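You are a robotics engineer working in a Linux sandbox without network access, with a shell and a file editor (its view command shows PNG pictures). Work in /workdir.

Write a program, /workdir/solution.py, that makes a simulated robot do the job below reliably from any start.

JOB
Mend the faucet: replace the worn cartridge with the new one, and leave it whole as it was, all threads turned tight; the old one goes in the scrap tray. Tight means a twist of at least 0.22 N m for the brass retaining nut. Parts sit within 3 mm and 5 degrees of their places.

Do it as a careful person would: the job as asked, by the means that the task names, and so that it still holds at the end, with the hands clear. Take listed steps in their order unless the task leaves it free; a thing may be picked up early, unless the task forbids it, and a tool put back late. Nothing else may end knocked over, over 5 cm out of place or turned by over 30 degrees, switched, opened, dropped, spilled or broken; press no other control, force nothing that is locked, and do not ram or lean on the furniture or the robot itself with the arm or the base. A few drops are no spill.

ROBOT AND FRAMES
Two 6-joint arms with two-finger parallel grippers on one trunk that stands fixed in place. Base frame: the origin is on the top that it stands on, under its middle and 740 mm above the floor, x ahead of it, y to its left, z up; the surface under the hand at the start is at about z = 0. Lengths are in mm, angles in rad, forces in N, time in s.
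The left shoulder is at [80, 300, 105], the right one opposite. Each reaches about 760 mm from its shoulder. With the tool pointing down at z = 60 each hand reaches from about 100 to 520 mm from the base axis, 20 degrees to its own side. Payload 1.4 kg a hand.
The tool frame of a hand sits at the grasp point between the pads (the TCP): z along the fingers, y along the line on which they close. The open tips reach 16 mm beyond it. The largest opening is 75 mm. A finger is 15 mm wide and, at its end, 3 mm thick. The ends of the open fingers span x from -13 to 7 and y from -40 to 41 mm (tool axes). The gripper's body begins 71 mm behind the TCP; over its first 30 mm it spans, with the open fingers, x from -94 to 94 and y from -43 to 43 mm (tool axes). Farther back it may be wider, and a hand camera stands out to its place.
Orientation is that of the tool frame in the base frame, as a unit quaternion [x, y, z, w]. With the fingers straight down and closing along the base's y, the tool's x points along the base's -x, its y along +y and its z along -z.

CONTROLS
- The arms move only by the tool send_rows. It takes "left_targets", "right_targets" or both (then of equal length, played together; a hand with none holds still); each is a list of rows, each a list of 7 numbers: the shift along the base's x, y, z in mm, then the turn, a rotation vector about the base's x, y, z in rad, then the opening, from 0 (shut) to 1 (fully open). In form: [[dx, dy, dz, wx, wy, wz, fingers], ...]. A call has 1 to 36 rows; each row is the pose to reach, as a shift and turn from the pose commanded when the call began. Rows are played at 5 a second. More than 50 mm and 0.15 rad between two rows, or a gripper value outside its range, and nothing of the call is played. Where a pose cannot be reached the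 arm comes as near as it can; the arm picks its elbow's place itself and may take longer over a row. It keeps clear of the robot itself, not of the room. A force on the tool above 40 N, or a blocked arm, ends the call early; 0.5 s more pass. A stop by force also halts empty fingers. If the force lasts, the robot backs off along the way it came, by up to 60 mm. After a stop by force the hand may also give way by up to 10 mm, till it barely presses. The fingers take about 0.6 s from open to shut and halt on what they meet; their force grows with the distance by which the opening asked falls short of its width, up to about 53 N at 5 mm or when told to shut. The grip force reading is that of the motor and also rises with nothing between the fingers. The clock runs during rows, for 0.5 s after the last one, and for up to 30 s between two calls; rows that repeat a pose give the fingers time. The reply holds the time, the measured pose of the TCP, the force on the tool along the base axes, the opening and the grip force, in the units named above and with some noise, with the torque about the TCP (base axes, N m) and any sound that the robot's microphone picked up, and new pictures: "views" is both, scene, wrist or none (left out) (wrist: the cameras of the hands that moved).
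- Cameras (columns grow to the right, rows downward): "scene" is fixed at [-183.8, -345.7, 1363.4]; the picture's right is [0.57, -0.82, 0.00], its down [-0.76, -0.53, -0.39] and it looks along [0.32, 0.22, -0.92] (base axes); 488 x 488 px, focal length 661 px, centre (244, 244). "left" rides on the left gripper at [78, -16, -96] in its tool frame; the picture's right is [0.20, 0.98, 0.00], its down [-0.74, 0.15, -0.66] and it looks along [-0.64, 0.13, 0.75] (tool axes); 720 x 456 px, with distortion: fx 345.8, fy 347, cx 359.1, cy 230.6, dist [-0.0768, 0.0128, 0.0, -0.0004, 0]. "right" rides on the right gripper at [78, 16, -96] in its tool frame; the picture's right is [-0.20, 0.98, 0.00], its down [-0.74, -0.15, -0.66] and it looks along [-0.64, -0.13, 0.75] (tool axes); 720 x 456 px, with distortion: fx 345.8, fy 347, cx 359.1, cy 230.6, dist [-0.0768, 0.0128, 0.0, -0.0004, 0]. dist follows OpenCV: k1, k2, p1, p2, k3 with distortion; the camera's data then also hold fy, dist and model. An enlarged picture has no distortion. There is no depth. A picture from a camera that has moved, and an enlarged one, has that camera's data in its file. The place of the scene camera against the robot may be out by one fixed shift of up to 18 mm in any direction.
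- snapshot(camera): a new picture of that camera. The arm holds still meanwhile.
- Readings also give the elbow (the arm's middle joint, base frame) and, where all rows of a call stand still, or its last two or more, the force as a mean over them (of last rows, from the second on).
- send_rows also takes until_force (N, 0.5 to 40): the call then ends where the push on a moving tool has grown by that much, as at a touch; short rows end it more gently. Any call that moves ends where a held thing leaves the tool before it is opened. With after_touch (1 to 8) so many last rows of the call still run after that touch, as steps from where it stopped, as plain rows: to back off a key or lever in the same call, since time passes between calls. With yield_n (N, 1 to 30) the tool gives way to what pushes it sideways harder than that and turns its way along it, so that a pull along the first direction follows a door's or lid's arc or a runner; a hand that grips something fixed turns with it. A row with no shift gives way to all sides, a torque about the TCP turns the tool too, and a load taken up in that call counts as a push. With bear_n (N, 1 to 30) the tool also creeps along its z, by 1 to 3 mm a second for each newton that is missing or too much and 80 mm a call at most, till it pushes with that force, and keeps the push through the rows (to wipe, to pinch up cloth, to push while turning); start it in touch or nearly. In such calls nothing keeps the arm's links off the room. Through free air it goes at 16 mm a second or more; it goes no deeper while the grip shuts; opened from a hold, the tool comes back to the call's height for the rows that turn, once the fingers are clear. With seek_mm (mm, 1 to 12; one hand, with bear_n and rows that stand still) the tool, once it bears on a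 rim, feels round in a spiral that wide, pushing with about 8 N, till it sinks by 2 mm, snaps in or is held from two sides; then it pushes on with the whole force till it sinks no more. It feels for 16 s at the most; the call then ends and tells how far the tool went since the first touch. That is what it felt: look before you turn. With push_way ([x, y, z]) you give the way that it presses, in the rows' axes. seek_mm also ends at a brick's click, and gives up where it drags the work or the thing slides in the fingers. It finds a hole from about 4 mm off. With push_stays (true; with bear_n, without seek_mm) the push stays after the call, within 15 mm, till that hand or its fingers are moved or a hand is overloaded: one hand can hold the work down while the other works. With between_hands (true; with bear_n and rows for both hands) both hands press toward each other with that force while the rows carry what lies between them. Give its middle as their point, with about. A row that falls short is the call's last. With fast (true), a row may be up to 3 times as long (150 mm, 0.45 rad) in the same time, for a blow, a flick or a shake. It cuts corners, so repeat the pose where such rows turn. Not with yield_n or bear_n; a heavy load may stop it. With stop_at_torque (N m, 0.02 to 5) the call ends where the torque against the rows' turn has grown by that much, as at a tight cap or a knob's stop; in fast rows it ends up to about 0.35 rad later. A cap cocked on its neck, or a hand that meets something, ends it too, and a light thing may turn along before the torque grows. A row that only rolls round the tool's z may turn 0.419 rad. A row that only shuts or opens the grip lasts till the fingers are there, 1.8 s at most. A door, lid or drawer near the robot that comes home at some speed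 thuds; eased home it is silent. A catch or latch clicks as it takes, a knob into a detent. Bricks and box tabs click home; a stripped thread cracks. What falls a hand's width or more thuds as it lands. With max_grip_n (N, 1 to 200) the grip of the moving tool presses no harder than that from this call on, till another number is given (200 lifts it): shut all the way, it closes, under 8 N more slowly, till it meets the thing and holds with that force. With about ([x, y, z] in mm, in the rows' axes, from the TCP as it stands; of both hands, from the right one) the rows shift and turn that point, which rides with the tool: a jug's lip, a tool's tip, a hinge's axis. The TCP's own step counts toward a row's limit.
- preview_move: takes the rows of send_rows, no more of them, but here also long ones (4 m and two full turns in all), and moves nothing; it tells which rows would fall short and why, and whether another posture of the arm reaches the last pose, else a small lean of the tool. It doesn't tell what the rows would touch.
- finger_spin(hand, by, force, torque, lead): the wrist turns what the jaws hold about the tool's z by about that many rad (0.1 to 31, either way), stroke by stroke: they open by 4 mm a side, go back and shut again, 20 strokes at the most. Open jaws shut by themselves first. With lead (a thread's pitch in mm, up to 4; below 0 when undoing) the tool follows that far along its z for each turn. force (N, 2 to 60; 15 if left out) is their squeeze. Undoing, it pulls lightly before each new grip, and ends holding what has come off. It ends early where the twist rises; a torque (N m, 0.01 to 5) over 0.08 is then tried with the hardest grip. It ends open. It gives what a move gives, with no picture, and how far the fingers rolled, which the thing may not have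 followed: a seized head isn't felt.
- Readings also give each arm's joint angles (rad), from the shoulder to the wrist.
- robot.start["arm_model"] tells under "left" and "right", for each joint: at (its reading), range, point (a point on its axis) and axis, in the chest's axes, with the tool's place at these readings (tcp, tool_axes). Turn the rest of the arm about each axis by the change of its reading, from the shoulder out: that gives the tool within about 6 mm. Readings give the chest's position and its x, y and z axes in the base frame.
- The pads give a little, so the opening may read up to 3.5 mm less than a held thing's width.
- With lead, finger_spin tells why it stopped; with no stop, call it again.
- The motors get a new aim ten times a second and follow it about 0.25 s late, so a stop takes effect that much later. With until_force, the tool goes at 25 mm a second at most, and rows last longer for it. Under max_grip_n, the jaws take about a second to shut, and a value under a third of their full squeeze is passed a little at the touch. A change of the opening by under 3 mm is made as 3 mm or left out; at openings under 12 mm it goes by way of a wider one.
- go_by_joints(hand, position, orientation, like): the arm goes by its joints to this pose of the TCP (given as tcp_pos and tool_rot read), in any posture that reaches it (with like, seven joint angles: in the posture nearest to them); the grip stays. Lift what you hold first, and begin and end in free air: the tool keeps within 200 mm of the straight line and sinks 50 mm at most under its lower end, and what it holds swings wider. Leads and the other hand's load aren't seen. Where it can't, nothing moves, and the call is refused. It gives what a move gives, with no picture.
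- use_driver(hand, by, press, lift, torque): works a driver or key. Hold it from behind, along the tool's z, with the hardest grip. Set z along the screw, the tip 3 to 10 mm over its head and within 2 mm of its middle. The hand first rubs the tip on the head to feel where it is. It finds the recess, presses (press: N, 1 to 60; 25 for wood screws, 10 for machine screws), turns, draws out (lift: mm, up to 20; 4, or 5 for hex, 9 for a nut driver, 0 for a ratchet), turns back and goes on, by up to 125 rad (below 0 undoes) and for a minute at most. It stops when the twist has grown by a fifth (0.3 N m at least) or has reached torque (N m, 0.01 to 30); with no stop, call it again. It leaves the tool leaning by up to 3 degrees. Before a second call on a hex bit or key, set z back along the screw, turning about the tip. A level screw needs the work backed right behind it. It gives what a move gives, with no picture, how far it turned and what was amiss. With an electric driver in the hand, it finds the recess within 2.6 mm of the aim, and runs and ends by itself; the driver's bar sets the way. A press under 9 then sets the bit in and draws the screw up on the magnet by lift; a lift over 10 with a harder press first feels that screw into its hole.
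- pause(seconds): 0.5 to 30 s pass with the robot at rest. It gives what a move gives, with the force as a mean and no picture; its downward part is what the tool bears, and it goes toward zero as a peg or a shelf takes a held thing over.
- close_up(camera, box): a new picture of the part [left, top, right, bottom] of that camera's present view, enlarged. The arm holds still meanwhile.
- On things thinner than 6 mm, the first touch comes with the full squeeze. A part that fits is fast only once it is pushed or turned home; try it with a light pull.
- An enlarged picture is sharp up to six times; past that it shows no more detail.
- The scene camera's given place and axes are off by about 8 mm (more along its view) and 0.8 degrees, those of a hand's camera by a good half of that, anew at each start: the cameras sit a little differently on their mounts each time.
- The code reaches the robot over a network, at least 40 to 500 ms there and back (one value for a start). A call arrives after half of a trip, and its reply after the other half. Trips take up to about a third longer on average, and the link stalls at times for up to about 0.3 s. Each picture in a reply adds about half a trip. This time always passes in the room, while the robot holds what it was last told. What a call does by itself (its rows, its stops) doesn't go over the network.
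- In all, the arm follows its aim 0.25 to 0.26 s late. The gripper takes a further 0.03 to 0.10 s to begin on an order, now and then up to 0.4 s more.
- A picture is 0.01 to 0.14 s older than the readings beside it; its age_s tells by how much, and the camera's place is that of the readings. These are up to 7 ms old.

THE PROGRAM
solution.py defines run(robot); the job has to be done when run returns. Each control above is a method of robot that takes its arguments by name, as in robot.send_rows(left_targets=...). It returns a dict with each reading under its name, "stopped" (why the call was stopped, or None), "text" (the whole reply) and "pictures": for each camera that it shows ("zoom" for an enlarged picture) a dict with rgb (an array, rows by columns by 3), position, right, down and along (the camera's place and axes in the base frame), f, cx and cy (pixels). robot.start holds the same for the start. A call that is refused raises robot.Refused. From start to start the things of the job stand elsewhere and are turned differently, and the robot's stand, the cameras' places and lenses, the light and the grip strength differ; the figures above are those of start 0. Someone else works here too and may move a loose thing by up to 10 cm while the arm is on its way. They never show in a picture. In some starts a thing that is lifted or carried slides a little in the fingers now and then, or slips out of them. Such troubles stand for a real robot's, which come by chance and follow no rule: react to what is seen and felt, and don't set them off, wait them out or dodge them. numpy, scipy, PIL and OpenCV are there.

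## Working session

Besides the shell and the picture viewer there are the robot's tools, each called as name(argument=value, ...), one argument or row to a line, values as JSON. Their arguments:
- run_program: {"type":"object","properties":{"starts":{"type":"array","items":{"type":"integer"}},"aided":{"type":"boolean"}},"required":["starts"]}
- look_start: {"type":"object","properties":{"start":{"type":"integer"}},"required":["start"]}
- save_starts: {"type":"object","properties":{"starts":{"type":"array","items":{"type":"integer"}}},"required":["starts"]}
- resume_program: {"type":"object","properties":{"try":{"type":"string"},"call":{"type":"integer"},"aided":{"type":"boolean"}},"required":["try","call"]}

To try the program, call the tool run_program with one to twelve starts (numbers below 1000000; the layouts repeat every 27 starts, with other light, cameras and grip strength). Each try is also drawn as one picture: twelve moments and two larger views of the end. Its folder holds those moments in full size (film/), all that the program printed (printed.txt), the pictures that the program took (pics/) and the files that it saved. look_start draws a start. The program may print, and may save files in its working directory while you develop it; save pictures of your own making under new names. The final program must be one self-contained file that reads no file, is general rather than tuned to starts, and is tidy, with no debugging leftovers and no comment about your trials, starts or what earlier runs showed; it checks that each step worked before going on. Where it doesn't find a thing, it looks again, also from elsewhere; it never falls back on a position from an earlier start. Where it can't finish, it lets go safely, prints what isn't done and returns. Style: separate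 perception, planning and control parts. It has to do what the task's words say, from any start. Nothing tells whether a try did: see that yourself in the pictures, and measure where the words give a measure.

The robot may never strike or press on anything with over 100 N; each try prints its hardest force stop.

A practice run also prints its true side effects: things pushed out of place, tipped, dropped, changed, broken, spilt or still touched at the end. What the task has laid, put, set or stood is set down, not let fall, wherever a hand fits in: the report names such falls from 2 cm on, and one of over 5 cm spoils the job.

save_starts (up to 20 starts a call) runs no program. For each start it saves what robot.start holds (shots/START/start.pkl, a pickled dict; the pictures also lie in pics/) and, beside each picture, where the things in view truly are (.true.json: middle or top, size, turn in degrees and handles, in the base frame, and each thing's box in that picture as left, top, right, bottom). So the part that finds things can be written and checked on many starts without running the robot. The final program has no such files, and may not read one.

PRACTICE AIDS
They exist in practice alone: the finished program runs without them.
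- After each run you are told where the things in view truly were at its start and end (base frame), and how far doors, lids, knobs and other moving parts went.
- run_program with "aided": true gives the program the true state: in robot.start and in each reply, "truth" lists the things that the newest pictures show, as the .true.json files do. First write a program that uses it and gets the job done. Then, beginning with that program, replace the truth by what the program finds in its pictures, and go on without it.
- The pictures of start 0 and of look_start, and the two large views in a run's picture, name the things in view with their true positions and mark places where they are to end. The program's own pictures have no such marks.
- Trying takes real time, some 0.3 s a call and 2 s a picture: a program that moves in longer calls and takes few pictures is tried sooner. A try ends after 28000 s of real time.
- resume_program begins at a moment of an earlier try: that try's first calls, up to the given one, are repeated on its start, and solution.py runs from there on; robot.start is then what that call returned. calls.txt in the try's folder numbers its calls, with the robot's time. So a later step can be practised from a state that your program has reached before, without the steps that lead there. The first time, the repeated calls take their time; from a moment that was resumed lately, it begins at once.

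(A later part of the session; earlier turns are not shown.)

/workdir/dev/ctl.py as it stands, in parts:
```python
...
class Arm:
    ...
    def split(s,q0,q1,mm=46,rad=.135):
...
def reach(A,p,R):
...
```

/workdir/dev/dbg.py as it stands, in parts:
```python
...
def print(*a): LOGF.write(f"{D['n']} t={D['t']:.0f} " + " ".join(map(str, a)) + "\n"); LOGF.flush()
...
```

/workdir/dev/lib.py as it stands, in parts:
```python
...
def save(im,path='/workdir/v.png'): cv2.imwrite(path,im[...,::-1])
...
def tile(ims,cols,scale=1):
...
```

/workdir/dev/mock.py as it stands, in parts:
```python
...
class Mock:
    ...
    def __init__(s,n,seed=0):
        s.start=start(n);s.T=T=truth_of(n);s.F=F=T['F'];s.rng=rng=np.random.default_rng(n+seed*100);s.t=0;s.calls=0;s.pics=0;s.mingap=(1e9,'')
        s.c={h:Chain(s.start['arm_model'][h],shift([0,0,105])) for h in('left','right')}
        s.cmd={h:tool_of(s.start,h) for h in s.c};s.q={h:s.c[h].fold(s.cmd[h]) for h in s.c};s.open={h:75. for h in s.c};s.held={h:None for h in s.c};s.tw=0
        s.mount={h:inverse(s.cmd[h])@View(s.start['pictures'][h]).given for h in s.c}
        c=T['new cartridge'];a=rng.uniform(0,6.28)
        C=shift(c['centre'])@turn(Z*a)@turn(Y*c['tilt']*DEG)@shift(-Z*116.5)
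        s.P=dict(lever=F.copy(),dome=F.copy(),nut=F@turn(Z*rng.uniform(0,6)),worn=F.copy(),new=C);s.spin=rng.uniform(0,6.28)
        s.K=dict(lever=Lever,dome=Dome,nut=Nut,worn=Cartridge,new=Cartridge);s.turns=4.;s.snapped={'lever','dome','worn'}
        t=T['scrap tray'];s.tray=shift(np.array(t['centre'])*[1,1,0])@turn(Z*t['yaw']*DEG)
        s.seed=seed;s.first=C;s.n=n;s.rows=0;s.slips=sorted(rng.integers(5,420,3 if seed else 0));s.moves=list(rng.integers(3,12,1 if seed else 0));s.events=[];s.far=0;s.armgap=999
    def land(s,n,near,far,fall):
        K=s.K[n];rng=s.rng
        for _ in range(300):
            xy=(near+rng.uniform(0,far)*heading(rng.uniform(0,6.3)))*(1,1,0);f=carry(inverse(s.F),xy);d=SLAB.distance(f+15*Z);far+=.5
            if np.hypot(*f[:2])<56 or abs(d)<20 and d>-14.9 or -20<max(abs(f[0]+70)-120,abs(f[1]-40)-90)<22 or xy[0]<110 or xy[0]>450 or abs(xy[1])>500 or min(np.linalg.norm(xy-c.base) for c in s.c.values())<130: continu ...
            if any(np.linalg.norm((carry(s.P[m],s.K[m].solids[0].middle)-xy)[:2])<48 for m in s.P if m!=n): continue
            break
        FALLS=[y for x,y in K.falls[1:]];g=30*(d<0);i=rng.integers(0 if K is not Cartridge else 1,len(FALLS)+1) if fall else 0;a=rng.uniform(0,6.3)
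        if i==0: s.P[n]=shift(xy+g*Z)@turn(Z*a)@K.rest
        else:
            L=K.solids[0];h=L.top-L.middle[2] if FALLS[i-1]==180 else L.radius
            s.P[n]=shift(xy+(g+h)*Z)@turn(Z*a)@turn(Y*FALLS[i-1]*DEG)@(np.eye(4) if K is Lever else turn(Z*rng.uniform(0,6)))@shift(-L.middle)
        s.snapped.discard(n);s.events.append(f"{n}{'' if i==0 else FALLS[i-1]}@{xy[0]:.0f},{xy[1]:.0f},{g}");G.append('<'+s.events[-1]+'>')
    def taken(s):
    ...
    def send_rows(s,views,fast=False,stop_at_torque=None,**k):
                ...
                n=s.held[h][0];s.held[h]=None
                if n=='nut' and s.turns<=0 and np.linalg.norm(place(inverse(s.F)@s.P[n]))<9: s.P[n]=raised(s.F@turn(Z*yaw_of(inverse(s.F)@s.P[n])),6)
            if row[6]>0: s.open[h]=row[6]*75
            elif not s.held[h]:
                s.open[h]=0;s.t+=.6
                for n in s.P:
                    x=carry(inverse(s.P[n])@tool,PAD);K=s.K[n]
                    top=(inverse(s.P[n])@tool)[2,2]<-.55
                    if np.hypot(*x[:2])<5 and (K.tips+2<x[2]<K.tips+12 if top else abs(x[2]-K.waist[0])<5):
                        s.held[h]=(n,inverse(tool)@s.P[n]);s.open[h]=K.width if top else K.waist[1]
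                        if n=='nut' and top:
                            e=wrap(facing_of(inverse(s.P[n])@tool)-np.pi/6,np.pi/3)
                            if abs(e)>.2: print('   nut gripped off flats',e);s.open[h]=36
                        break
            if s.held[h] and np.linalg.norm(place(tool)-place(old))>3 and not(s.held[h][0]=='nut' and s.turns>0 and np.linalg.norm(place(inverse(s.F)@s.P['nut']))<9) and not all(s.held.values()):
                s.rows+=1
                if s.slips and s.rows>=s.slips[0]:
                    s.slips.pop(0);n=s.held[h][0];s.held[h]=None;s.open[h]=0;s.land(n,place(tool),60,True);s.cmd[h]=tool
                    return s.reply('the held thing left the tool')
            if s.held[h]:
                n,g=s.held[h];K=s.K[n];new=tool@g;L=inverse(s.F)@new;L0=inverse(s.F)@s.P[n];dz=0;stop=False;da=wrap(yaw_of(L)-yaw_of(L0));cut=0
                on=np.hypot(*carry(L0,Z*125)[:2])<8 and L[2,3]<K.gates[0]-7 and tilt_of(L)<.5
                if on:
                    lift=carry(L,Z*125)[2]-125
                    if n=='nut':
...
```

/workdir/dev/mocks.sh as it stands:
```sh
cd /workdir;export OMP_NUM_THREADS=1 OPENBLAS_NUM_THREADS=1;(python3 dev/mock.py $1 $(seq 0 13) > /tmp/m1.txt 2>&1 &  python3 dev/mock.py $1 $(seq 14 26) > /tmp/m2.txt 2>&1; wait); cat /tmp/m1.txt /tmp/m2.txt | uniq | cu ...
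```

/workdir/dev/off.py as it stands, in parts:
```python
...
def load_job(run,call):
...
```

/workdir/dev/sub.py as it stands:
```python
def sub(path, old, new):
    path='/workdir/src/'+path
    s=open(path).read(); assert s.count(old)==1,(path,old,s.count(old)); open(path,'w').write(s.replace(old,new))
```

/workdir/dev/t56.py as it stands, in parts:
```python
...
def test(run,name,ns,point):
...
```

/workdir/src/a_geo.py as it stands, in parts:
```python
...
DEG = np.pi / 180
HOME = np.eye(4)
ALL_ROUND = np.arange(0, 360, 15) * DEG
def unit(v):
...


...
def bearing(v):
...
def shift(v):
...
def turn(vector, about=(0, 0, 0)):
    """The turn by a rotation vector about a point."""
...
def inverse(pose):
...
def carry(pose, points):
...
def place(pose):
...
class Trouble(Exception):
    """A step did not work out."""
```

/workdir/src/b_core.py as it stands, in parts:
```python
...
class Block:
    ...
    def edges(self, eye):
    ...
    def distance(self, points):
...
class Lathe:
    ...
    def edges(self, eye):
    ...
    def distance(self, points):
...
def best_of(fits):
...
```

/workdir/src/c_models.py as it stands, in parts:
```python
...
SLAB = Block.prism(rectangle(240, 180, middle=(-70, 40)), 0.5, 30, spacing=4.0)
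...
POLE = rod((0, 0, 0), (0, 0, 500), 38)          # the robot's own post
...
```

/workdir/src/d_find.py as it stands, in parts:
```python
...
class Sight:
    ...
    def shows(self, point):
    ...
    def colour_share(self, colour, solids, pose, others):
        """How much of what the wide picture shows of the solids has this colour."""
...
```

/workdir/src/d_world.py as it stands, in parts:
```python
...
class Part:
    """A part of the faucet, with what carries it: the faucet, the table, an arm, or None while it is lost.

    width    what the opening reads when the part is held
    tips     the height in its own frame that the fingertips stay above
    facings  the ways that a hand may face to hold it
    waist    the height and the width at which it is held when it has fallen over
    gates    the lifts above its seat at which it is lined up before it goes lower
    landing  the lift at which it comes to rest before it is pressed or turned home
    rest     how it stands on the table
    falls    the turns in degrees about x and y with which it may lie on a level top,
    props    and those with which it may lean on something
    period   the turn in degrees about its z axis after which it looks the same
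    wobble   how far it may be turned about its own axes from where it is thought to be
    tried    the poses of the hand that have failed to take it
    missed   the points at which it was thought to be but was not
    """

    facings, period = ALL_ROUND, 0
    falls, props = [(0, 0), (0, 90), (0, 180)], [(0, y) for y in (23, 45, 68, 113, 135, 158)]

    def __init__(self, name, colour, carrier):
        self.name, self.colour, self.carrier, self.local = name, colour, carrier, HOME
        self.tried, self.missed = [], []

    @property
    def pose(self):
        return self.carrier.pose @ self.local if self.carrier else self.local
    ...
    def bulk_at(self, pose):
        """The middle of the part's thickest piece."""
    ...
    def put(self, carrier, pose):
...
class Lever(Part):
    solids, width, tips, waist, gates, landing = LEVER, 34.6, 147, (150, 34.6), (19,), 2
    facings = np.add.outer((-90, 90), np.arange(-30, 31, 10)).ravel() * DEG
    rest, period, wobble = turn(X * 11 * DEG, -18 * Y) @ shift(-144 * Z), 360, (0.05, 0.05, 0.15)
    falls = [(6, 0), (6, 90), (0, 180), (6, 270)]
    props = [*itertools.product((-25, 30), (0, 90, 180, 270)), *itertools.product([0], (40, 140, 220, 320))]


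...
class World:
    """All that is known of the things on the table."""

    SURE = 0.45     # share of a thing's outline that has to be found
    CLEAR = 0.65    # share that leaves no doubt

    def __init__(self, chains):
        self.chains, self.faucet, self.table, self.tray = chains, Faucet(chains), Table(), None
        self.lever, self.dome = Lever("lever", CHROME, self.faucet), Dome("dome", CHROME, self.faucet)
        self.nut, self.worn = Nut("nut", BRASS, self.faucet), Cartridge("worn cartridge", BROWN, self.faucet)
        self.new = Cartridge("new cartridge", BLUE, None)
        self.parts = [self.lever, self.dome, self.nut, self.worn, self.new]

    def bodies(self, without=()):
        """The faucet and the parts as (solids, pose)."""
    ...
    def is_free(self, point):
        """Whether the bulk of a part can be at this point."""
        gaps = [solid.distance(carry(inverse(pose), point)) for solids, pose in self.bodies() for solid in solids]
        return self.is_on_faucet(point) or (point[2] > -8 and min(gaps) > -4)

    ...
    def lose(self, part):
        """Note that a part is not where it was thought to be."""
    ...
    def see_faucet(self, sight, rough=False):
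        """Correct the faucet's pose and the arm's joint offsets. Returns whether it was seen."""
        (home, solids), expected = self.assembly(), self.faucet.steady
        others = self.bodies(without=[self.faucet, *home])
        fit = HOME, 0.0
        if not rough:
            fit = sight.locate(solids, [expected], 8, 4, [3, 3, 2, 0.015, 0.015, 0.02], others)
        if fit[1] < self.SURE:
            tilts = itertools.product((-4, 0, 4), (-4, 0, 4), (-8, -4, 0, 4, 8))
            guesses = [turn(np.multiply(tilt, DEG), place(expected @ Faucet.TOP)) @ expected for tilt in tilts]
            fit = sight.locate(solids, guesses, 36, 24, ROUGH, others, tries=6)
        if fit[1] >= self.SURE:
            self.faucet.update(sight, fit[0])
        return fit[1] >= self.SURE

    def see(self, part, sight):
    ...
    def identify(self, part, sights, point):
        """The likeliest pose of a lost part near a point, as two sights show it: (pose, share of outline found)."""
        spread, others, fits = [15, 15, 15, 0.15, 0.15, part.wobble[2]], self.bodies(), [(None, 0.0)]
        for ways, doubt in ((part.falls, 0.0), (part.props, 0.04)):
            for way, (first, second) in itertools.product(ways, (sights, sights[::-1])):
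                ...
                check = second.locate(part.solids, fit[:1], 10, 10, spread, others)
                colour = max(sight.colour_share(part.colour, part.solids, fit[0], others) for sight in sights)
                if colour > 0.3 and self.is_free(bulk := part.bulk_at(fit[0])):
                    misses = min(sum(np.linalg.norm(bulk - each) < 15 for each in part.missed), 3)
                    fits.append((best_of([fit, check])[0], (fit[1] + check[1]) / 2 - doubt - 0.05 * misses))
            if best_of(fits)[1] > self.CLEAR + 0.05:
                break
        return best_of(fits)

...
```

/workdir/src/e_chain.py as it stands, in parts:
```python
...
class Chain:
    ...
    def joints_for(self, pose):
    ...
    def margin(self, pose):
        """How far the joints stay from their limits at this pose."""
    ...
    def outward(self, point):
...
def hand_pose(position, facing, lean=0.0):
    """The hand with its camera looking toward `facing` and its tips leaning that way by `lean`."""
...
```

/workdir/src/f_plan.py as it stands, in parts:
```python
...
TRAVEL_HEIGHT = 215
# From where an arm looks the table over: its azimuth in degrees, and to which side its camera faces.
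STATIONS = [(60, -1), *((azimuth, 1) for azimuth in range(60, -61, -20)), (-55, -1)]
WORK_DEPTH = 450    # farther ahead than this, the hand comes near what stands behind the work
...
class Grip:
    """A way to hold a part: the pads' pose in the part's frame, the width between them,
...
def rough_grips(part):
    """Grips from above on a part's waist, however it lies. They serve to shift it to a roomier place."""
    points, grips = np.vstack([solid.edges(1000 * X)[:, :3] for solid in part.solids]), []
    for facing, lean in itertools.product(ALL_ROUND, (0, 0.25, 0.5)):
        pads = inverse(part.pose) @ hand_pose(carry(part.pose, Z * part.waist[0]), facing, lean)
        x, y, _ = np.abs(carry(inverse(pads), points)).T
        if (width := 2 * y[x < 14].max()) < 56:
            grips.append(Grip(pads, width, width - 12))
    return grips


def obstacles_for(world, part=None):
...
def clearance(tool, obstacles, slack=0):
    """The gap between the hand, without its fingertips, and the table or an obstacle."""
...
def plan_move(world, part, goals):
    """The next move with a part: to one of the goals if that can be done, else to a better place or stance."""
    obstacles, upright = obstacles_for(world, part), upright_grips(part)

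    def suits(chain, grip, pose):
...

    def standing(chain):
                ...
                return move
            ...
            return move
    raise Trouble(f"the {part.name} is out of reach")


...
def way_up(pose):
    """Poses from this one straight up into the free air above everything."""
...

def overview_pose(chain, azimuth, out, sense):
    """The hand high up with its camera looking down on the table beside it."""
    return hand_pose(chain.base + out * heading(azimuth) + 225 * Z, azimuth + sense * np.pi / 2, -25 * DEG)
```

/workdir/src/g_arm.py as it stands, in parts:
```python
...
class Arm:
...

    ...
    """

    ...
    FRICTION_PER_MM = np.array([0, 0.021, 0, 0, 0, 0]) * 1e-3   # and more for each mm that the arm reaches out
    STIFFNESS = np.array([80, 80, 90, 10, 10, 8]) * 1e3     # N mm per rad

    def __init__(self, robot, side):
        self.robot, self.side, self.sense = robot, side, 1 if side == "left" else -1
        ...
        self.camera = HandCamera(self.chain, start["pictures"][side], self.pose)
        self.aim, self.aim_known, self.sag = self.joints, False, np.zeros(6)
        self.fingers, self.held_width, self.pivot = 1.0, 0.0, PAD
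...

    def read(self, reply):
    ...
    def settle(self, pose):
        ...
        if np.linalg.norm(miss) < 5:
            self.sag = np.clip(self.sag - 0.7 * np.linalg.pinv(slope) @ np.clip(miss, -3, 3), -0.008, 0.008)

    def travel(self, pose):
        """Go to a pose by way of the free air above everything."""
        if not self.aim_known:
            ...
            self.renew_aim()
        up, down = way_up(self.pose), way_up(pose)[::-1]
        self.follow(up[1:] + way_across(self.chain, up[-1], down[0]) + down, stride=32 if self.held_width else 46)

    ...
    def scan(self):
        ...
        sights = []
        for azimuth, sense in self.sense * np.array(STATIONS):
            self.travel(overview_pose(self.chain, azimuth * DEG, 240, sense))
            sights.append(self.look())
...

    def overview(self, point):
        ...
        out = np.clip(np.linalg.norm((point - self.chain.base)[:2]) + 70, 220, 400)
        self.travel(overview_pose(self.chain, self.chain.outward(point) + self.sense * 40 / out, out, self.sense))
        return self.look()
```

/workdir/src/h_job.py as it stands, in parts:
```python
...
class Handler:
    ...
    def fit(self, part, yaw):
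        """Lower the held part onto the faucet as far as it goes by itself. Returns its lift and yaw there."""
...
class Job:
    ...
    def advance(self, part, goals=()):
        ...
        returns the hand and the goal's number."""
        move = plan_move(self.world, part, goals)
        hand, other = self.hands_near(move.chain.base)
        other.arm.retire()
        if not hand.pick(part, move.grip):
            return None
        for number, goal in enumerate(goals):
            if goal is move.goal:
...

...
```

```bash
cd /workdir; cat > /tmp/ed1.py <<'EOF'
exec(open('/workdir/dev/sub.py').read())
# 1 sag
sub('g_arm.py', """    STIFFNESS = np.array([80, 80, 90, 10, 10, 8]) * 1e3     # N mm per rad
""", """    STIFFNESS = np.array([80, 80, 90, 10, 10, 8]) * 1e3     # N mm per rad
    SAG = np.array([0, 2.8, 2.8, 0, 0, 0]) * 1e-3               # rad by which a joint rests past its aim, as a rule
""")
sub('g_arm.py', "self.joints, False, np.zeros(6)", "self.joints, False, self.SAG")
sub('g_arm.py', """np.clip(miss, -3, 3), -0.008, 0.008)
""", """np.clip(miss, -3, 3), -0.008, 0.008)
        else:
            self.sag = (self.sag + self.SAG) / 2
""")
sub('g_arm.py', """        up, down = way_up(self.pose), way_up(pose)[::-1]
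""", """        up, down, self.sag = way_up(self.pose), way_up(pose)[::-1], (self.sag + self.SAG) / 2
""")
# stations
sub('f_plan.py', """# From where an arm looks the table over: its azimuth in degrees, and to which side its camera faces.
STATIONS = [(60, -1), *((azimuth, 1) for azimuth in range(60, -61, -20)), (-55, -1)]""",
"""# From where the left arm looks the table over: its azimuth, and how the hand is turned from that, in degrees.
STATIONS = [(60, -90), *((azimuth, 90) for azimuth in range(60, -61, -20)), (-60, 110), (-55, -90)]""")
sub('f_plan.py', "def overview_pose(chain, azimuth, out, sense):", "def overview_pose(chain, azimuth, out, swivel):")
sub('f_plan.py', "azimuth + sense * np.pi / 2, -25 * DEG)", "azimuth + swivel, -25 * DEG)")
sub('g_arm.py', """        for azimuth, sense in self.sense * np.array(STATIONS):
            self.travel(overview_pose(self.chain, azimuth * DEG, 240, sense))""",
"""        for azimuth, swivel in self.sense * np.array(STATIONS) * DEG:
            self.travel(overview_pose(self.chain, azimuth, 240, swivel))""")
sub('g_arm.py', """        self.travel(overview_pose(self.chain, self.chain.outward(point) + self.sense * 40 / out, out, self.sense))
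""", """        azimuth = self.chain.outward(point) + self.sense * 40 / out
        self.travel(overview_pose(self.chain, azimuth, out, self.sense * np.pi / 2))
""")
# 2 out of reach
sub('f_plan.py', '''    """The next move with a part: to one of the goals if that can be done, else to a better place or stance."""''',
'''    """The next move with a part: to one of the goals if that can be done, else to a better place or stance.
    None if the part is out of reach."""''')
sub('f_plan.py', """    raise Trouble(f"the {part.name} is out of reach")
""", """    return None
""")
sub('h_job.py', """        move = plan_move(self.world, part, goals)
""", """        if not (move := plan_move(self.world, part, goals)):
            self.world.lose(part)
            raise Trouble(f"the {part.name} is out of reach")
""")
# 3 identify
sub('d_world.py', """                colour = max(sight.colour_share(part.colour, part.solids, fit[0], others) for sight in sights)
                if colour > 0.3 and self.is_free(bulk := part.bulk_at(fit[0])):
                    misses = min(sum(np.linalg.norm(bulk - each) < 15 for each in part.missed), 3)
                    fits.append((best_of([fit, check])[0], (fit[1] + check[1]) / 2 - doubt - 0.05 * misses))
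""", """                colour = max(sight.colour_share(part.colour, part.solids, fit[0], others) for sight in sights)
                bulk = part.bulk_at(pose := best_of([fit, check])[0])
                if colour > 0.3 and self.is_free(bulk) and any(sight.shows(bulk) for sight in sights):
                    misses = min(sum(np.linalg.norm(bulk - each) < 15 for each in part.missed), 3)
                    fits.append((pose, (fit[1] + check[1]) / 2 - doubt - 0.05 * misses))
""")
# 4 holds
sub('d_world.py', """    waist    the height and the width at which it is held when it has fallen over
""", """    waist    the height and the width at which it is held when it has fallen over
    handles  other points by which it can be shifted, each with the most that it is wide there
""")
sub('d_world.py', "    facings, period = ALL_ROUND, 0\n", "    facings, handles, period = ALL_ROUND, [], 0\n")
sub('d_world.py', """    facings = np.add.outer((-90, 90), np.arange(-30, 31, 10)).ravel() * DEG
""", """    facings, handles = np.add.outer((-90, 90), np.arange(-30, 31, 10)).ravel() * DEG, [((0, -70, 162), 28)]
""")
sub('f_plan.py', '''    """Grips from above on a part's waist, however it lies. They serve to shift it to a roomier place."""
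    points, grips = np.vstack([solid.edges(1000 * X)[:, :3] for solid in part.solids]), []
    for facing, lean in itertools.product(ALL_ROUND, (0, 0.25, 0.5)):
        pads = inverse(part.pose) @ hand_pose(carry(part.pose, Z * part.waist[0]), facing, lean)
        x, y, _ = np.abs(carry(inverse(pads), points)).T
        if (width := 2 * y[x < 14].max()) < 56:
            grips.append(Grip(pads, width, width - 12))
    return grips
''', '''    """Grips from above on a part, however it lies. They serve to shift it to a roomier place."""
    points, grips = carry(part.pose, np.vstack([solid.edges(1000 * X)[:, :3] for solid in part.solids])), []
    holds = [(Z * part.waist[0], 56), *part.handles]
    for (hold, widest), facing, lean in itertools.product(holds, ALL_ROUND, (0, 0.25, 0.5)):
        pads = hand_pose(carry(part.pose, hold), facing, lean)
        pads[2, 3] = max(pads[2, 3], points[:, 2].min() + 7)
        x, y, _ = np.abs(carry(inverse(pads), points)).T
        if (width := 2 * y[x < 14].max()) < widest:
            grips.append(Grip(inverse(part.pose) @ pads, width, width - 10))
    return grips
''')
EOF
python3 /tmp/ed1.py && bash dev/build.sh dev/dbg.py; grep -n "lever" runs/035_start72/log.txt | grep -E "identify|suspects|TESTDROP|Trouble" | head -30; ls runs/035_start72 | head -30; cat dev/t56.py
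```

```text
2281 solution.py
75:96 t=230 Trouble: the lever is out of reach.
76:96 t=230 Trouble: the lever is out of reach.
77:96 t=230 Trouble: the lever is out of reach.
78:96 t=230 Trouble: the lever is out of reach.
79:96 t=230 Trouble: the lever is out of reach.
80:96 t=230 Trouble: the lever is out of reach.
calls.txt
film
film.png
log.pkl
log.txt
pics
printed.txt
solution.py
start.pkl
state_53.pkl
state_61.pkl
state_74.pkl
state_96.pkl
stations.pkl
exec(open('/workdir/dev/off.py').read())
ims=[]
def test(run,name,ns,point):
    P,L=pics_of(run);job=load_job(run,ns[0]);w=job.world;part=next(p for p in w.parts if p.name.startswith(name));part.put(None,part.pose)
    S=[sight_at(job,P,L,n) for n in ns]
    if w.is_on_faucet(np.array(point,float)):
        for s in S: w.see_faucet(s)
    t=time.time();pose,share=w.identify(part,S,np.array(point,float))
    if pose is None: print(run,name,'none');return
    print(run,name,'%.2f'%share,part.bulk_at(pose),'tilt %.0f'%(tilt_of(pose)/DEG),'%.1fs'%(time.time()-t))
    for s in S:
        p,sh=s.locate(part.solids,[pose],10,10,[15,15,15,.15,.15,.15],w.bodies())
        v=s.views[-1];im=overlay(v,[(part.solids,p)],w.bodies(without=[part]));k=330/im.shape[0];im=cv2.resize(im,None,fx=k,fy=k,interpolation=cv2.INTER_AREA)[:,:520];cv2.putText(im,'%.2f'%sh,(5,20),0,.6,(255,255,0),2);ims.append(im)
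if __name__=='__main__':
    test('034_start50','lever',(181,184),(401,-269,18))
    test('034_start50','lever',(100,103),(420,-297,18))
    test('034_start50','lever',(201,204),(156,-68,168))
    save(tile(ims,2))
```

```bash
cd /workdir; sed -n 45,76p runs/035_start72/log.txt | cut -c1-220; grep -n "def \|^class" dev/mockdbg.py; cat dev/mockdbg.py
```

```text
64 t=132     see lever True [151.9 58.6 162.6] tilt 0 T [111.0, 85.0, 155.0] yaw -141.0 tilt 0 z [144.0, 167.0]
67 t=136       fit FAUCET+CARTRIDGE+DOME+LEVER r8 0.76 [-1.2 0.0 0.7 0.3 0.3 -0.0]
67 t=136     see lever True [151.6 58.6 163.3] tilt 0 T [111.0, 85.0, 155.0] yaw -141.0 tilt 0 z [144.0, 167.0]
68 t=140     settle [0.6 -0.8 -2.1 -0.4 0.1 -0.1] sag [-1.2 2.3 2.3 0.7 0.6 -0.1]
69 t=143     settle [-0.3 1.9 0.8 0.3 -0.1 0.0] sag [-0.0 2.8 -0.2 -2.4 0.0 -0.2]
70 t=144     shut 34.6 35.0 57.7
70 t=144   lift_off take lever
71 t=146     slide z=187.8 push 0 [1.7 -0.4 -22.4 -3.2 0.4 0.0] f [-2 -3 -13]
72 t=148     ! send_rows heard: pop, thud | stopped in row 5 (right hand): the held thing left the tool; the commanded pose is now the measured one
72 t=148 Trouble: a part slipped from the fingers.
77 t=157     travel right [271 -415 215] [-1.1 -0.4 -1.3 -0.0 0.1 -0.0]
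77 t=157   search left lever
78 t=163     travel left [174 99 228] [-3.9 -1.6 1.6 -0.8 -0.3 -1.1]
80 t=163       fit FAUCET+CARTRIDGE+DOME r8 0.80 [0.1 -0.5 0.8 0.3 0.2 0.5]
81 t=171     travel left [111 71 228] [-0.7 -0.6 -1.3 1.2 -0.2 -0.4]
83 t=171       fit FAUCET+CARTRIDGE+DOME r8 0.80 [-1.3 0.6 -2.7 0.4 0.0 0.3]
83 t=171     identify [79, 82] [152 59 168] 0.41 [123 67 185] tilt 3 T [-1.0, 83.0, 11.0] yaw -67.0 tilt 179 z [-1.0, 24.0]
84 t=190     travel left [187 87 223] [-0.9 1.9 -1.4 1.2 0.2 -0.4]
85 t=190     suspects T [-1.0, 83.0, 11.0] yaw -67.0 tilt 179 z [-1.0, 24.0]
86 t=197     travel left [198 85 224] [-2.3 -1.3 -2.6 0.2 -0.3 -0.7]
87 t=197     suspects [60 99 18] [109 -40 18] T [-1.0, 83.0, 11.0] yaw -67.0 tilt 179 z [-1.0, 24.0]
88 t=199     travel left [198 85 224] [-1.4 0.0 -1.9 0.5 -0.1 -0.6]
91 t=206     travel left [187 87 223] [-2.0 0.6 -1.4 1.1 0.5 -0.8]
93 t=206     identify [89, 92] [60 99 18] 0.66 [42 91 -22] tilt 96 T [-1.0, 83.0, 11.0] yaw -67.0 tilt 179 z [-1.0, 24.0]
93 t=206     novelty 0.02
93 t=206   pick left lever lean 96 ROUGH at [42 91 -22] tilt 96
94 t=230     travel left [37 103 40] [0.6 0.7 0.1 0.6 -1.0 0.1]
96 t=230       fit LEVER r30 0.47 [10.9 -5.4 0.3 4.3 -22.8 -2.4]
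96 t=230       fit LEVER r30 0.64 [-7.5 3.4 -20.6 2.0 13.2 -179.3]
96 t=230     see lever True [34.8 94.6 -42.4] tilt 89 T [-1.0, 83.0, 11.0] yaw -67.0 tilt 179 z [-1.0, 24.0]
96 t=230 Trouble: the lever is out of reach.
96 t=230 Trouble: the lever is out of reach.
5:def sr(s,**k):
import sys
exec(open('/workdir/dev/mock.py').read().split("_att=Job.attempt")[0])
os.makedirs('/tmp/md',exist_ok=True);G=[];M=Mock(3,0);_t=M.taken();M.taken=lambda:_t;os.chdir('/tmp/md')
_sr=Mock.send_rows
def sr(s,**k):
    h=[x for x in k if 'targets' in x][0][:-8];held=s.held[h];r=_sr(s,**k)
    if held and not s.held[h] and s.tool(h)[2,3]>140 and not all(s.open[x]<60 for x in s.c) and np.linalg.norm(place(inverse(s.F)@s.P[held[0]]))>12 and not any(s.held.values()): s.land(held[0],place(s.tool(h)),40,True)
    return r
Mock.send_rows=sr
_sn=Mock.snapshot;Mock.snapshot=lambda s,camera:dict(_sn(s,camera),text='')
Mock.close_up=lambda s,camera,box:dict(pictures=dict(zoom=s.snapshot(camera)['pictures'][camera]),text='')
exec(open('/workdir/dev/dbg.py').read());CFG['share']=1
run(M)
```

```bash
cd /workdir; for d in runs/03[0-5]_*; do [ -f $d/log.txt ] || continue; awk -v d=$(basename $d) '/lift_off take lever/ && !s {s=1; printf "%s ", d; n=0; next} s==1 {n++; if ($0 ~ /slide/) {match($0,/push [0-9]+ \[[^]]*\] f \[[^]]*\]/); printf "%s | ", substr($0,RSTART,RLENGTH)} else if ($0 ~ /!/) {sub(/.*send_rows /,""); printf "<%s> ", substr($0,1,70)} else {s=2; print ""}}' $d/log.txt; done | sed -E 's/\[(\S+) (\S+) (\S+) \S+ \S+ \S+\]/dz \3/g' | cut -c1-190
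```

```text
032_start29 push 0 dz -22.3 f [-1 -4 -13] | push 8 dz -20.9 f [-0 -1 -22] | <heard: pop> push 16 dz 39.6 f [-3 -2 -6] | 
032_start31 push 0 dz -22.0 f [-2 -2 -21] | <heard: pop> push 8 dz 14.2 f [0 1 -1] | 
032_start33 <heard: pop> push 0 dz -9.2 f [1 2 -2] | push 8 dz 11.6 f [0 -0 -3] | 
032_start35 <heard: pop> push 0 dz -14.4 f [-0 1 -4] | push 8 dz 12.5 f [-0 1 -3] | 
032_start39 push 0 dz -21.6 f [-1 -4 -16] | <heard: pop> push 8 dz 14.0 f [0 -1 -4] | 
032_start40 <heard: pop> push 0 dz -6.3 f [1 -1 -2] | 
032_start42 push 0 dz -22.3 f [-2 -3 -18] | <heard: pop> push 8 dz 20.5 f [1 1 -1] | 
032_start43 push 0 dz -21.9 f [-1 -6 -19] | <heard: pop> push 8 dz 15.3 f [1 0 -0] | 
032_start46 push 0 dz -21.7 f [-1 3 -16] | <heard: pop> push 8 dz 18.9 f [-0 1 -1] | 
032_start47 push 0 dz -22.0 f [-1 0 -19] | <heard: pop> push 8 dz 13.5 f [0 -0 -2] | 
033_start29 push 0 dz -21.8 f [-2 -4 -18] | push 8 dz -20.9 f [-1 -4 -27] | <heard: pop> push 16 dz 38.5 f [-0 -1 -2] | 
033_start31 push 0 dz -22.1 f [-0 -2 -20] | <heard: pop> push 8 dz 13.3 f [-0 -2 -2] | 
033_start33 <heard: pop> push 0 dz -7.1 f [-0 1 -2] | 
033_start35 <heard: pop> push 0 dz -14.5 f [0 1 -3] | push 8 dz 11.1 f [1 -0 -2] | 
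033_start37 push 0 dz -21.7 f [-3 -2 -16] | <heard: pop> push 8 dz 11.2 f [1 1 -2] | 
033_start38 push 0 dz -22.2 f [-4 -2 -18] | <heard: pop> push 8 dz 18.3 f [-1 -2 -4] | 
033_start39 push 0 dz -21.9 f [-2 -4 -15] | <heard: pop> push 8 dz 13.2 f [0 -0 -2] | 
033_start40 <heard: pop> push 0 dz -5.2 f [1 0 -3] | 
033_start43 push 0 dz -21.7 f [-0 -4 -17] | <heard: pop> push 8 dz 14.1 f [-0 -0 -3] | 
033_start47 push 0 dz -22.1 f [-0 -2 -18] | <heard: pop> push 8 dz 13.6 f [-1 -0 -2] | 
033_start57 <heard: pop> push 0 dz -10.3 f [-1 0 -3] | push 8 dz 10.4 f [0 -1 -1] | 
033_start61 <heard: pop> push 0 dz -6.1 f [1 -0 -3] | 
034_start44 push 0 dz -22.1 f [-4 -4 -20] | <heard: pop> push 8 dz 10.5 f [0 -1 -2] | 
034_start49 push 0 dz -21.9 f [-2 -4 -15] | <heard: pop> push 8 dz 12.4 f [-0 1 -2] | 
034_start50 push 0 dz -22.2 f [-3 -1 -20] | <heard: pop> push 8 dz 16.9 f [-1 0 -2] | 
034_start51 <heard: pop> push 0 dz -4.3 f [1 1 -1] | 
034_start52 <heard: pop> push 0 dz -8.6 f [1 -0 -3] | 
034_start54 <heard: pop> push 0 dz -4.4 f [1 0 -2] | 
034_start55 push 0 dz -21.7 f [-2 -4 -11] | <heard: pop> push 8 dz 20.5 f [0 0 -2] | 
034_start56 push 0 dz -22.0 f [-5 4 -16] | <heard: pop> push 8 dz 19.2 f [-2 2 -4] | 
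034_start58 push 0 dz -21.8 f [-1 -2 -21] | <heard: pop> push 8 dz 9.8 f [0 0 -2] | 
034_start59 push 0 dz -22.5 f [-1 -3 -13] | <heard: pop> push 8 dz 21.4 f [0 1 -1] | 
034_start60 <heard: pop> push 0 dz -7.0 f [-0 0 -2] | 
034_start62 push 0 dz -22.1 f [-3 2 -15] | <heard: pop> push 8 dz 13.5 f [1 1 -2] | 
035_start50 push 0 dz -22.7 f [-3 -2 -20] | <heard: pop> push 8 dz 14.7 f [-0 1 -1] | 
035_start63 <heard: pop> push 0 dz -3.5 f [1 0 -3] | 
035_start64 push 0 dz -21.4 f [-4 -3 -17] | <heard: pop> push 8 dz 15.2 f [-1 -0 -2] | 
035_start65 push 0 dz -22.3 f [-1 -3 -15] | <heard: pop> push 8 dz 13.8 f [-1 -0 -3] | 
035_start66 push 0 dz -21.9 f [-0 -5 -16] | <heard: pop> push 8 dz 16.8 f [-2 -1 -3] | 
035_start67 <heard: pop> push 0 dz -3.1 f [1 1 -0] | 
035_start69 push 0 dz -22.0 f [-3 -3 -14] | push 8 dz -20.9 f [2 0 -21] | <heard: pop> push 16 dz 36.0 f [-1 -1 -2] | 
035_start72 push 0 dz -22.4 f [-2 -3 -13] | <heard: pop, thud | stopped in row 5 (right hand): the held thing left > 
035_start75 push 0 dz -21.7 f [-0 -1 -9] | <heard: pop> push 8 dz 20.1 f [-1 -0 -2] | 
035_start77 push 0 dz -21.5 f [-2 -1 -18] | <heard: pop> push 8 dz 11.0 f [-1 -0 -3] | 
035_start82 push 0 dz -21.6 f [-2 -4 -12] | <heard: pop> push 8 dz 19.3 f [-1 1 -1] | 
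035_start87 <heard: pop> push 0 dz -6.8 f [-0 0 -2] | 
```

```bash
cd /workdir; cat > /tmp/ed2.py <<'EOF'
exec(open('/workdir/dev/sub.py').read())
sub('d_world.py', """        if fit[1] >= self.SURE:
            part.put(part.carrier, fit[0])
        return fit[1] >= self.SURE
""", """        if seen := fit[1] >= self.SURE and part.bulk_at(fit[0])[2] > self.FLOOR:
            part.put(part.carrier, fit[0])
        return seen
""")
sub('d_world.py', "(point[2] > -8 and min(gaps) > -4)", "(point[2] > self.FLOOR and min(gaps) > -4)")
sub('d_world.py', """    CLEAR = 0.65    # share that leaves no doubt
""", """    CLEAR = 0.65    # share that leaves no doubt
    FLOOR = -8      # a part that seems to lie lower than this is mistaken
""")
EOF
python3 /tmp/ed2.py; cat > dev/t73.py <<'EOF'
exec(open('/workdir/dev/t56.py').read().split("if __name__")[0])
test('035_start72','lever',(89,92),(60,99,18))
job=load_job('035_start72',80);w=job.world;L=w.lever
d=unit([75,32,0]);pose=shift([-30,68,11.5])@turn(Z*(bearing(d)+np.pi/2))@turn(Y*np.pi)@shift(-155.5*Z)
L.put(w.table,pose);print(L.bulk,carry(pose,[0,-85,162]))
for name,p in (('true',pose),('shift',shift([20,0,0])@pose),('shift',shift([-20,20,0])@pose),('shift',shift([0,-130,0])@pose)):
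    L.put(w.table,p);t=time.time();m=plan_move(w,L,())
    print(name,m and (m.chain.base,m.cost,place(p@m.grip.tool),(p@m.grip.tool)[:3,2],m.grip.width,m.goal is not None and L.bulk_at(m.goal)),time.time()-t)
if ims: save(tile(ims,2))
EOF
rm -f v.png; python3 dev/t73.py
```

```text
035_start72 lever 0.58 [45.21 97.78 12.22] tilt 84 22.6s
[-30.   68.   11.5] [ 48.18 101.36   5.  ]
true (array([ 60. , 299.9,   0. ]), np.float64(0.45762813946883313), array([34.38, 95.47, 17.  ]), array([ 0.,  0., -1.]), np.float64(20.078390017706653), array([272., 432.,  22.])) 0.24706625938415527
shift (array([ 60. , 299.9,   0. ]), np.float64(1.060587002247449), array([-4.44, 72.36, 24.07]), array([-0.56, -0.44, -0.71]), 34.6, False) 0.6502382755279541
shift (array([ 60. , 299.9,   0. ]), np.float64(0.7492693979575779), array([-43.5 ,  90.77,  24.07]), array([-0.65, -0.28, -0.71]), 34.6, False) 0.5984287261962891
shift None 0.2390289306640625
```

```bash
cd /workdir; cat > dev/t74.py <<'EOF'
exec(open('/workdir/dev/off.py').read())
job=load_job('035_start72',80);w=job.world;L=w.lever
d=unit([75,32,0]);pose=shift([-30,68,11.5])@turn(Z*(bearing(d)+np.pi/2))@turn(Y*np.pi)@shift(-155.5*Z)
L.put(w.table,pose);m=plan_move(w,L,());c=m.chain;t=pose@m.grip.tool
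print(t,c.joints_for(t),c.limits.T,c.points,c.axes,c.tool,c.offsets,c.margin(t),sep='\n')
print(clearance(t,[([POLE],HOME)]),clearance(t,obstacles_for(w,L)))
EOF
python3 dev/t74.py
```

```text
[[-0.97 -0.26  0.   34.38]
 [-0.26  0.97  0.   95.47]
 [-0.    0.   -1.   17.  ]
 [ 0.    0.    0.    1.  ]]
[ 1.47 -0.23  2.46  0.96  1.56  1.74]
[[-1.55 -1.54  0.5  -1.54  0.03 -2.06]
 [ 1.55  2.06  3.05  1.54  3.11  2.06]]
[[ 60.   299.9   64.  ]
 [ 80.   299.88 104.9 ]
 [191.81 299.9  344.1 ]
 [443.42 299.88 362.4 ]
 [482.84 299.93 288.34]
 [443.43 299.95 253.09]]
[[ 0.  0. -1.]
 [-0.  1.  0.]
 [-0.  1.  0.]
 [-0.  1.  0.]
 [ 1.  0.  0.]
 [-0.  0.  1.]]
[[ -1.    -0.     0.   399.44]
 [ -0.     1.     0.   299.95]
 [ -0.     0.    -1.   122.05]
 [  0.     0.     0.     1.  ]]
[ 0.01  0.02 -0.01 -0.06  0.01  0.  ]
0.07542963451769791
7.494584573647344 3.2073688573083317
```

View /workdir/v.png

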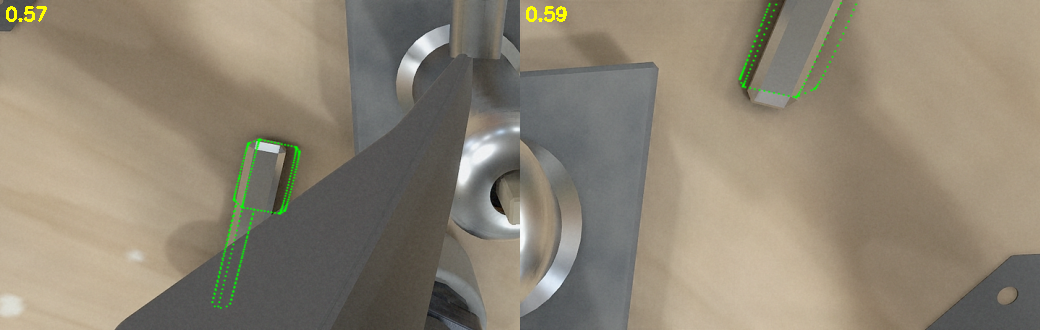

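```bash
cd /workdir; cp dev/mock.py bak/mock2.py; python3 - <<'EOF'
s=open('dev/mock.py').read()
s=s.replace("""        s.snapped.discard(n);s.events""","""        if s.seed>=100 and n=='lever' and not s.events:
            while 1:
                xy=np.array([rng.uniform(-40,110),rng.uniform(-150,150),0]);a=bearing(place(s.F)-xy)+rng.uniform(-.5,.5);i=2;g=0
                s.P[n]=shift(xy+11.5*Z)@turn(Z*(a+np.pi/2))@turn(Y*np.pi)@shift(-155.5*Z)
                pts=carry(s.P[n],[[0,y,160] for y in(0,-40,-80)])
                if np.hypot(*pts.T[:2]).min()>60 and SLAB.distance(carry(inverse(s.F),pts)).min()>15: break
        s.snapped.discard(n);s.events""")
s=s.replace("""                    if np.hypot(*x[:2])<5 and""","""                    if n=='lever' and abs(x[0])<6 and -85<x[1]<-50 and abs(x[2]-162)<9: s.held[h]=(n,inverse(tool)@s.P[n]);s.open[h]=15;break
                    if np.hypot(*x[:2])<5 and""")
s=s.replace("""                if s.slips and s.rows>=s.slips[0]:""","""                if s.seed>=100 and s.held[h][0]=='lever' and not s.events: s.slips=[0]
                if s.slips and s.rows>=s.slips[0]:""")
s=s.replace("s.slips=sorted(rng.integers(5,420,3 if seed else 0))","s.slips=sorted(rng.integers(5,420,3 if 0<seed<100 else 0))").replace("rng.integers(3,12,1 if seed else 0)","rng.integers(3,12,1 if 0<seed<100 else 0)")
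open('dev/mock.py','w').write(s)
EOF
time bash dev/mocks.sh 100 260 > /tmp/mock.out; cat /tmp/mock.out | cut -c1-230
```

```text
0 OK 14s t=906 12.5 427 89 rl12 <lever180@18,70,0> ll135 rl0H (239,-470) rd4 (172,-536) (328,-492) lw25 (295,271) rn8 rn8 rd4 rl12
1 OK 16s t=878 13.7 404 80 ll12 <lever180@81,-135,0> rl150 ll0H (219,490) ld4 (144,552) (232,288) lw4 (344,377) rn12 ln4 ld4 ll12
2 OK 15s t=853 2.0 402 99 rl12 <lever180@83,41,0> rl150 ll0H (330,221) rd8 (308,-332) (276,-420) lw8 (267,437) rn8 rn8 rd8 ll20
3 OK 16s t=951 4.0 460 88 rn54 (272,-432) rl12 <lever180@8,69,0> ll135 rl0H (203,-502) rd4 (240,-240) (364,-460) lw20 (339,250) rn4 rn4 rd4 rl12
4 OK 16s t=968 8.3 447 99 rn90 (279,-422) rn54 (280,-420) rl12 <lever180@-8,-65,0> rl180 (192,-460) rl150 ll0H (362,74) rd4 (216,-492) (344,-492) lw16 (288,294) rn4 rn4 rd4 rl12
5 OK 15s t=825 10.9 411 88 rl12 <lever180@44,-53,0> rl135 ll0H (326,237) rd8 (308,-332) (240,-140) lw12 (346,484) rn8 rn8 rd8 ll20
   take the lever off : Trouble: the lever is not to be found.
   take the lever off : Stopped: the lever is not to be found. Not done: take the lever off, take the dome off, unscrew the nut, take the worn cartridge out, put the new cartridge in, screw the nut on tight, put the dome on, put t
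6 FAIL 11s t=864 9.3 399 204 rn54 (300,-232) rl16 <lever180@-28,-54,0>
7 OK 17s t=985 21.9 499 82 rn90 (202,-506) rn54 (204,-504) rl12 <lever180@13,142,0> ll150 rl0H (281,-562) rd4 (128,-564) (272,-280) lw30 (287,254) rn8 rn8 rd4 rl12
8 OK 15s t=867 12.5 411 89 ll12 <lever180@17,-68,0> rl135 ll0H (222,486) ld4 (320,492) (224,252) lw8 (316,354) rn12 ln8 ld4 ll12
9 OK 14s t=893 4.0 463 82 rn54 (240,-472) rl20 <lever180@-25,-130,0> rl150 ll0H (194,86) rd8 (164,-532) (252,-568) lw35 (262,251) rn8 rn8 rd8 rl16
10 OK 15s t=946 12.5 453 90 rn90 (251,-458) rn54 (276,-424) rl12 <lever180@24,-79,0> rl135 ll0H (186,121) rd4 (208,-492) (344,-492) lw30 (340,228) rn4 rn4 rd4 rl12
11 OK 14s t=892 9.4 444 89 rn54 (304,-356) rl12 <lever180@61,36,0> ll135 rl0H (234,-474) rd4 (328,-448) (212,-208) lw16 (333,438) rn8 rn8 rd4 rl12
12 OK 15s t=841 21.1 420 82 rl12 <lever180@-9,-107,0> rl150 ll0H (286,227) rd4 (308,-332) (276,-420) lw12 (277,324) rn8 rn8 rd4 ll20
13 OK 14s t=858 22.1 403 82 rl16 <lever180@74,147,0> ll150 rl0H (213,-418) rd4 (340,-264) (228,-512) lw25 (372,187) rn8 rn8 rd4 rl16
14 OK 18s t=954 4.4 407 99 rn90 (230,-109) ln54 (272,432) rl16 <lever180@55,-55,0> rl150 ll0H (203,502) rd8 (188,-120) (296,520) lw8 (349,313) ln8 ln8 ld8 ll16
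15 OK 16s t=931 15.0 462 100 rn90 (270,-441) rn54 (268,-440) rl12 <lever180@109,-108,0> ll150 rl0H (187,-490) rd8 (364,-332) (364,-428) lw12 (292,292) rn8 rn8 rd8 rl12
16 OK 13s t=858 9.5 398 82 rl12 <lever180@-4,-109,0> rl150 ll0H (298,227) rd4 (292,-392) (240,-472) lw8 (314,350) rn8 rn8 rd4 ll16
17 OK 14s t=853 12.4 411 90 rl12 <lever180@15,-102,0> VP[  15. -102.   12.]0.0 rl135 ll0H (358,97) rd4 (284,-412) (224,-488) lw16 (279,231) rn4 rn4 rd4 rl12
18 OK 15s t=1118 13.6 403 100 rl16 <lever180@44,-118,0> rl150 ll0H (274,419) ld4 (208,500) (316,508) lw4 (334,329) rn12 ln4 ld4 ll12
19 OK 17s t=878 14.9 403 100 ll12 <lever180@59,98,0> ll150 rl0H (156,-147) ld4 (380,252) (320,460) lw8 (278,374) rn12 ln4 ld4 rl20
20 OK 18s t=996 22.0 428 82 rn90 (227,-486) rn54 (228,-484) rl12 <lever180@54,-113,0> rl150 ll0H (342,149) rd4 (328,-184) (256,-200) lw16 (319,285) rn4 rn4 rd4 ll0 (366,97) rl12
21 OK 14s t=852 15.0 412 100 rl16 <lever180@96,58,0> ll150 rl0H (338,-210) ld8 (180,520) (312,288) lw8 (275,415) rn12 ln8 ld8 rl16
22 OK 16s t=865 8.9 407 75 rl12 <lever180@-29,-124,0> rl150 ll0H (330,187) rd8 (292,-392) (240,-472) lw12 (329,415) rn8 rn8 rd8 ll20
23 OK 14s t=868 9.8 409 76 rl16 <lever180@-17,-114,0> rl150 ll0H (210,210) rd4 (328,-236) (220,-492) lw12 (354,206) rn4 rn4 rd4 ll8 (186,141) rl20
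24 OK 14s t=897 22.3 432 80 rl16 <lever180@-34,143,0> ll150 rl0H (175,-490) rd4 (268,-496) (268,-280) lw25 (298,219) rn8 rn8 rd4 rl12
25 OK 13s t=889 8.8 440 82 rl16 <lever180@22,139,0> ll150 rl0H (302,-243) rd4 (212,-516) (308,-536) lw16 (386,213) rn4 rn4 rd4 rl16
26 OK 14s t=868 22.9 409 78 rl12 <lever180@66,-98,0> rl150 ll0H (199,70) rd4 (284,-412) (260,-252) lw30 (257,296) rn8 rn4 rd4 rl12
real	3m28.398s
user	6m35.658s
sys	0m4.378s
```

```bash
cd /workdir; cat dev/t55.py; python3 dev/t55.py 2>&1 | tail -40; grep -l "TESTDROP worn" runs/*/log.txt
```

```text
import pickle,glob,re,sys,numpy as np
for r in sorted(glob.glob('/workdir/runs/%s_start*'%sys.argv[1])):
    try: L=pickle.load(open(r+'/log.pkl','rb'));lines=open(r+'/log.txt',errors='ignore').read().splitlines()
    except Exception: continue
    C={n:c for n,_,c in L['calls']}
    for i,l in enumerate(lines):
        m=re.match(r'(\d+) .*row (\d+) \((\w+) hand\): the held thing left',l)
        if not m: continue
        n=int(m[1]);p=np.round(C[n][m[3]+'_tcp_pos']);prev=[x for x in lines[:i] if 'lift_off' in x or 'take_over' in x][-1].split()
        name=prev[-1] if prev[-1]!='cartridge' else prev[-2];T={'lever':'faucet lever','dome':'chrome dome','nut':'brass retaining nut'}.get(name,name+' cartridge')
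        seen=[t for k in sorted(C) if k>n+3 for t in C[k].get('truth') or [] if t['name']==T][:1]
        print(r[-11:],n,'t=%.0f'%C[n]['t'],name,'row',m[2],'at',p,'->',[(t['centre'],t['tilt']) for t in seen],[round(float(np.hypot(*(np.array(t['centre'])-p)[:2]))) for t in seen])
Traceback (most recent call last):
  File "/workdir/dev/t55.py", line 2, in <module>
    for r in sorted(glob.glob('/workdir/runs/%s_start*'%sys.argv[1])):
                                                        ~~~~~~~~^^^
IndexError: list index out of range
runs/032_start29/log.txt
runs/033_start38/log.txt
runs/034_start51/log.txt
runs/034_start56/log.txt
runs/034_start62/log.txt
```

```bash
cd /workdir; python3 dev/t55.py '03*' 2>&1 | grep worn; for r in 032_start29 033_start38 034_start51 034_start56 034_start62; do echo == $r; grep -A60 "TESTDROP worn" runs/$r/log.txt | grep -E "TESTDROP|identify|Done|pick|set_down|Trouble" | head -6 | cut -c1-200; cat runs/$r/printed.txt | cut -c1-200; done
```

```text
032_start35 175 t=284 worn row 8 at [202.  37. 183.] -> [([204.0, 36.0, 117.0], 0)] [2]
033_start38 455 t=900 worn row 5 at [364. 447.  61.] -> [([389.0, 439.0, 28.0], 77)] [26]
034_start56 172 t=360 worn row 10 at [198.  -1. 199.] -> [([208.0, -2.0, 120.0], 4)] [10]
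034_start56 191 t=398 worn row 9 at [200.  -2. 199.] -> [([208.0, -2.0, 120.0], 4)] [8]
034_start62 197 t=417 worn row 4 at [408. 416. 150.] -> [([440.0, 392.0, 18.0], 90)] [40]
035_start65 218 t=418 worn row 6 at [346.  32. 212.] -> [([245.0, 37.0, 50.0], 90)] [101]
035_start87 214 t=405 worn row 5 at [228.  14. 219.] -> [([254.0, -104.0, 50.0], 90)] [121]
== 032_start29
167 t=283   TESTDROP worn cartridge  [282 513 225]
169 t=286 Trouble: a part was let slip.
175 t=288     identify 0.38 [286 417 32] tilt 91 T [247.0, 400.0, 22.0] yaw -86.0 tilt 90 z [1.0, 43.0]
177 t=288     identify 0.65 [232 413 32] tilt 89 T [247.0, 400.0, 22.0] yaw -86.0 tilt 90 z [1.0, 43.0]
177 t=288 Done: take the worn cartridge out.
178 t=296   pick right new cartridge lean 8 at [363 -194 48] tilt 10
5/10 troubles 8 tests 2 t=588 real 2175
== 033_start38
218 t=438   TESTDROP worn cartridge  [327 439 215]
220 t=442 Trouble: a part was let slip.
230 t=458     identify [226, 229] [370 453 18] 0.65 [393 438 35] tilt 79 T [388.0, 441.0, 28.0] yaw -104.0 tilt 78 z [1.0, 55.0]
238 t=493     identify [234, 237] [402 449 18] 0.73 [390 449 37] tilt 79 T [388.0, 441.0, 28.0] yaw -104.0 tilt 78 z [1.0, 55.0]
238 t=493 Done: take the worn cartridge out.
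239 t=500   pick right new cartridge lean 8 at [297 -396 50] tilt 9
10/10 troubles 3 tests 2 t=1620 real 5464
== 034_start51
178 t=327   TESTDROP worn cartridge  [181 -153 206]
180 t=330 Trouble: a part was let slip.
189 t=348     identify [185, 188] [182 -160 120] 0.74 [180 -168 150] tilt 13 T [183.0, -167.0, 140.0] yaw -91.0 tilt 12 z [97.0, 183.0]
190 t=356   pick left worn cartridge lean 40 at [180 -168 150] tilt 13
200 t=373   set_down worn cartridge [288 224 35]
211 t=387 Done: take the worn cartridge out.
10/10 troubles 1 tests 1 bugs 0 t=733 real 3443
== 034_start56
212 t=442   TESTDROP worn cartridge  [253 446 102]
214 t=446 Trouble: a part was let slip.
224 t=463     identify [220, 223] [244 419 18] 0.65 [237 385 38] tilt 77 T [248.0, 383.0, 29.0] yaw -4.0 tilt 75 z [-4.0, 62.0]
230 t=487     identify [226, 229] [236 385 18] 0.68 [241 385 37] tilt 78 T [248.0, 383.0, 29.0] yaw -4.0 tilt 75 z [-4.0, 62.0]
230 t=487 Done: take the worn cartridge out.
231 t=502   pick right new cartridge lean 8 at [361 -195 51] tilt 9
10/10 troubles 3 tests 1 bugs 0 t=931 real 3927
== 034_start62
175 t=375   TESTDROP worn cartridge  [361 412 224]
177 t=379 Trouble: a part was let slip.
187 t=394     identify [183, 186] [375 408 18] 0.72 [412 444 22] tilt 89 T [411.0, 434.0, 18.0] yaw 169.0 tilt 90 z [-6.0, 41.0]
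187 t=394   pick left worn cartridge lean 90 at [412 444 22] tilt 89
196 t=415   set_down worn cartridge [266 559 17]
197 t=417 Trouble: a part slipped from the fingers.
10/10 troubles 2 tests 1 bugs 0 t=1054 real 4557
```

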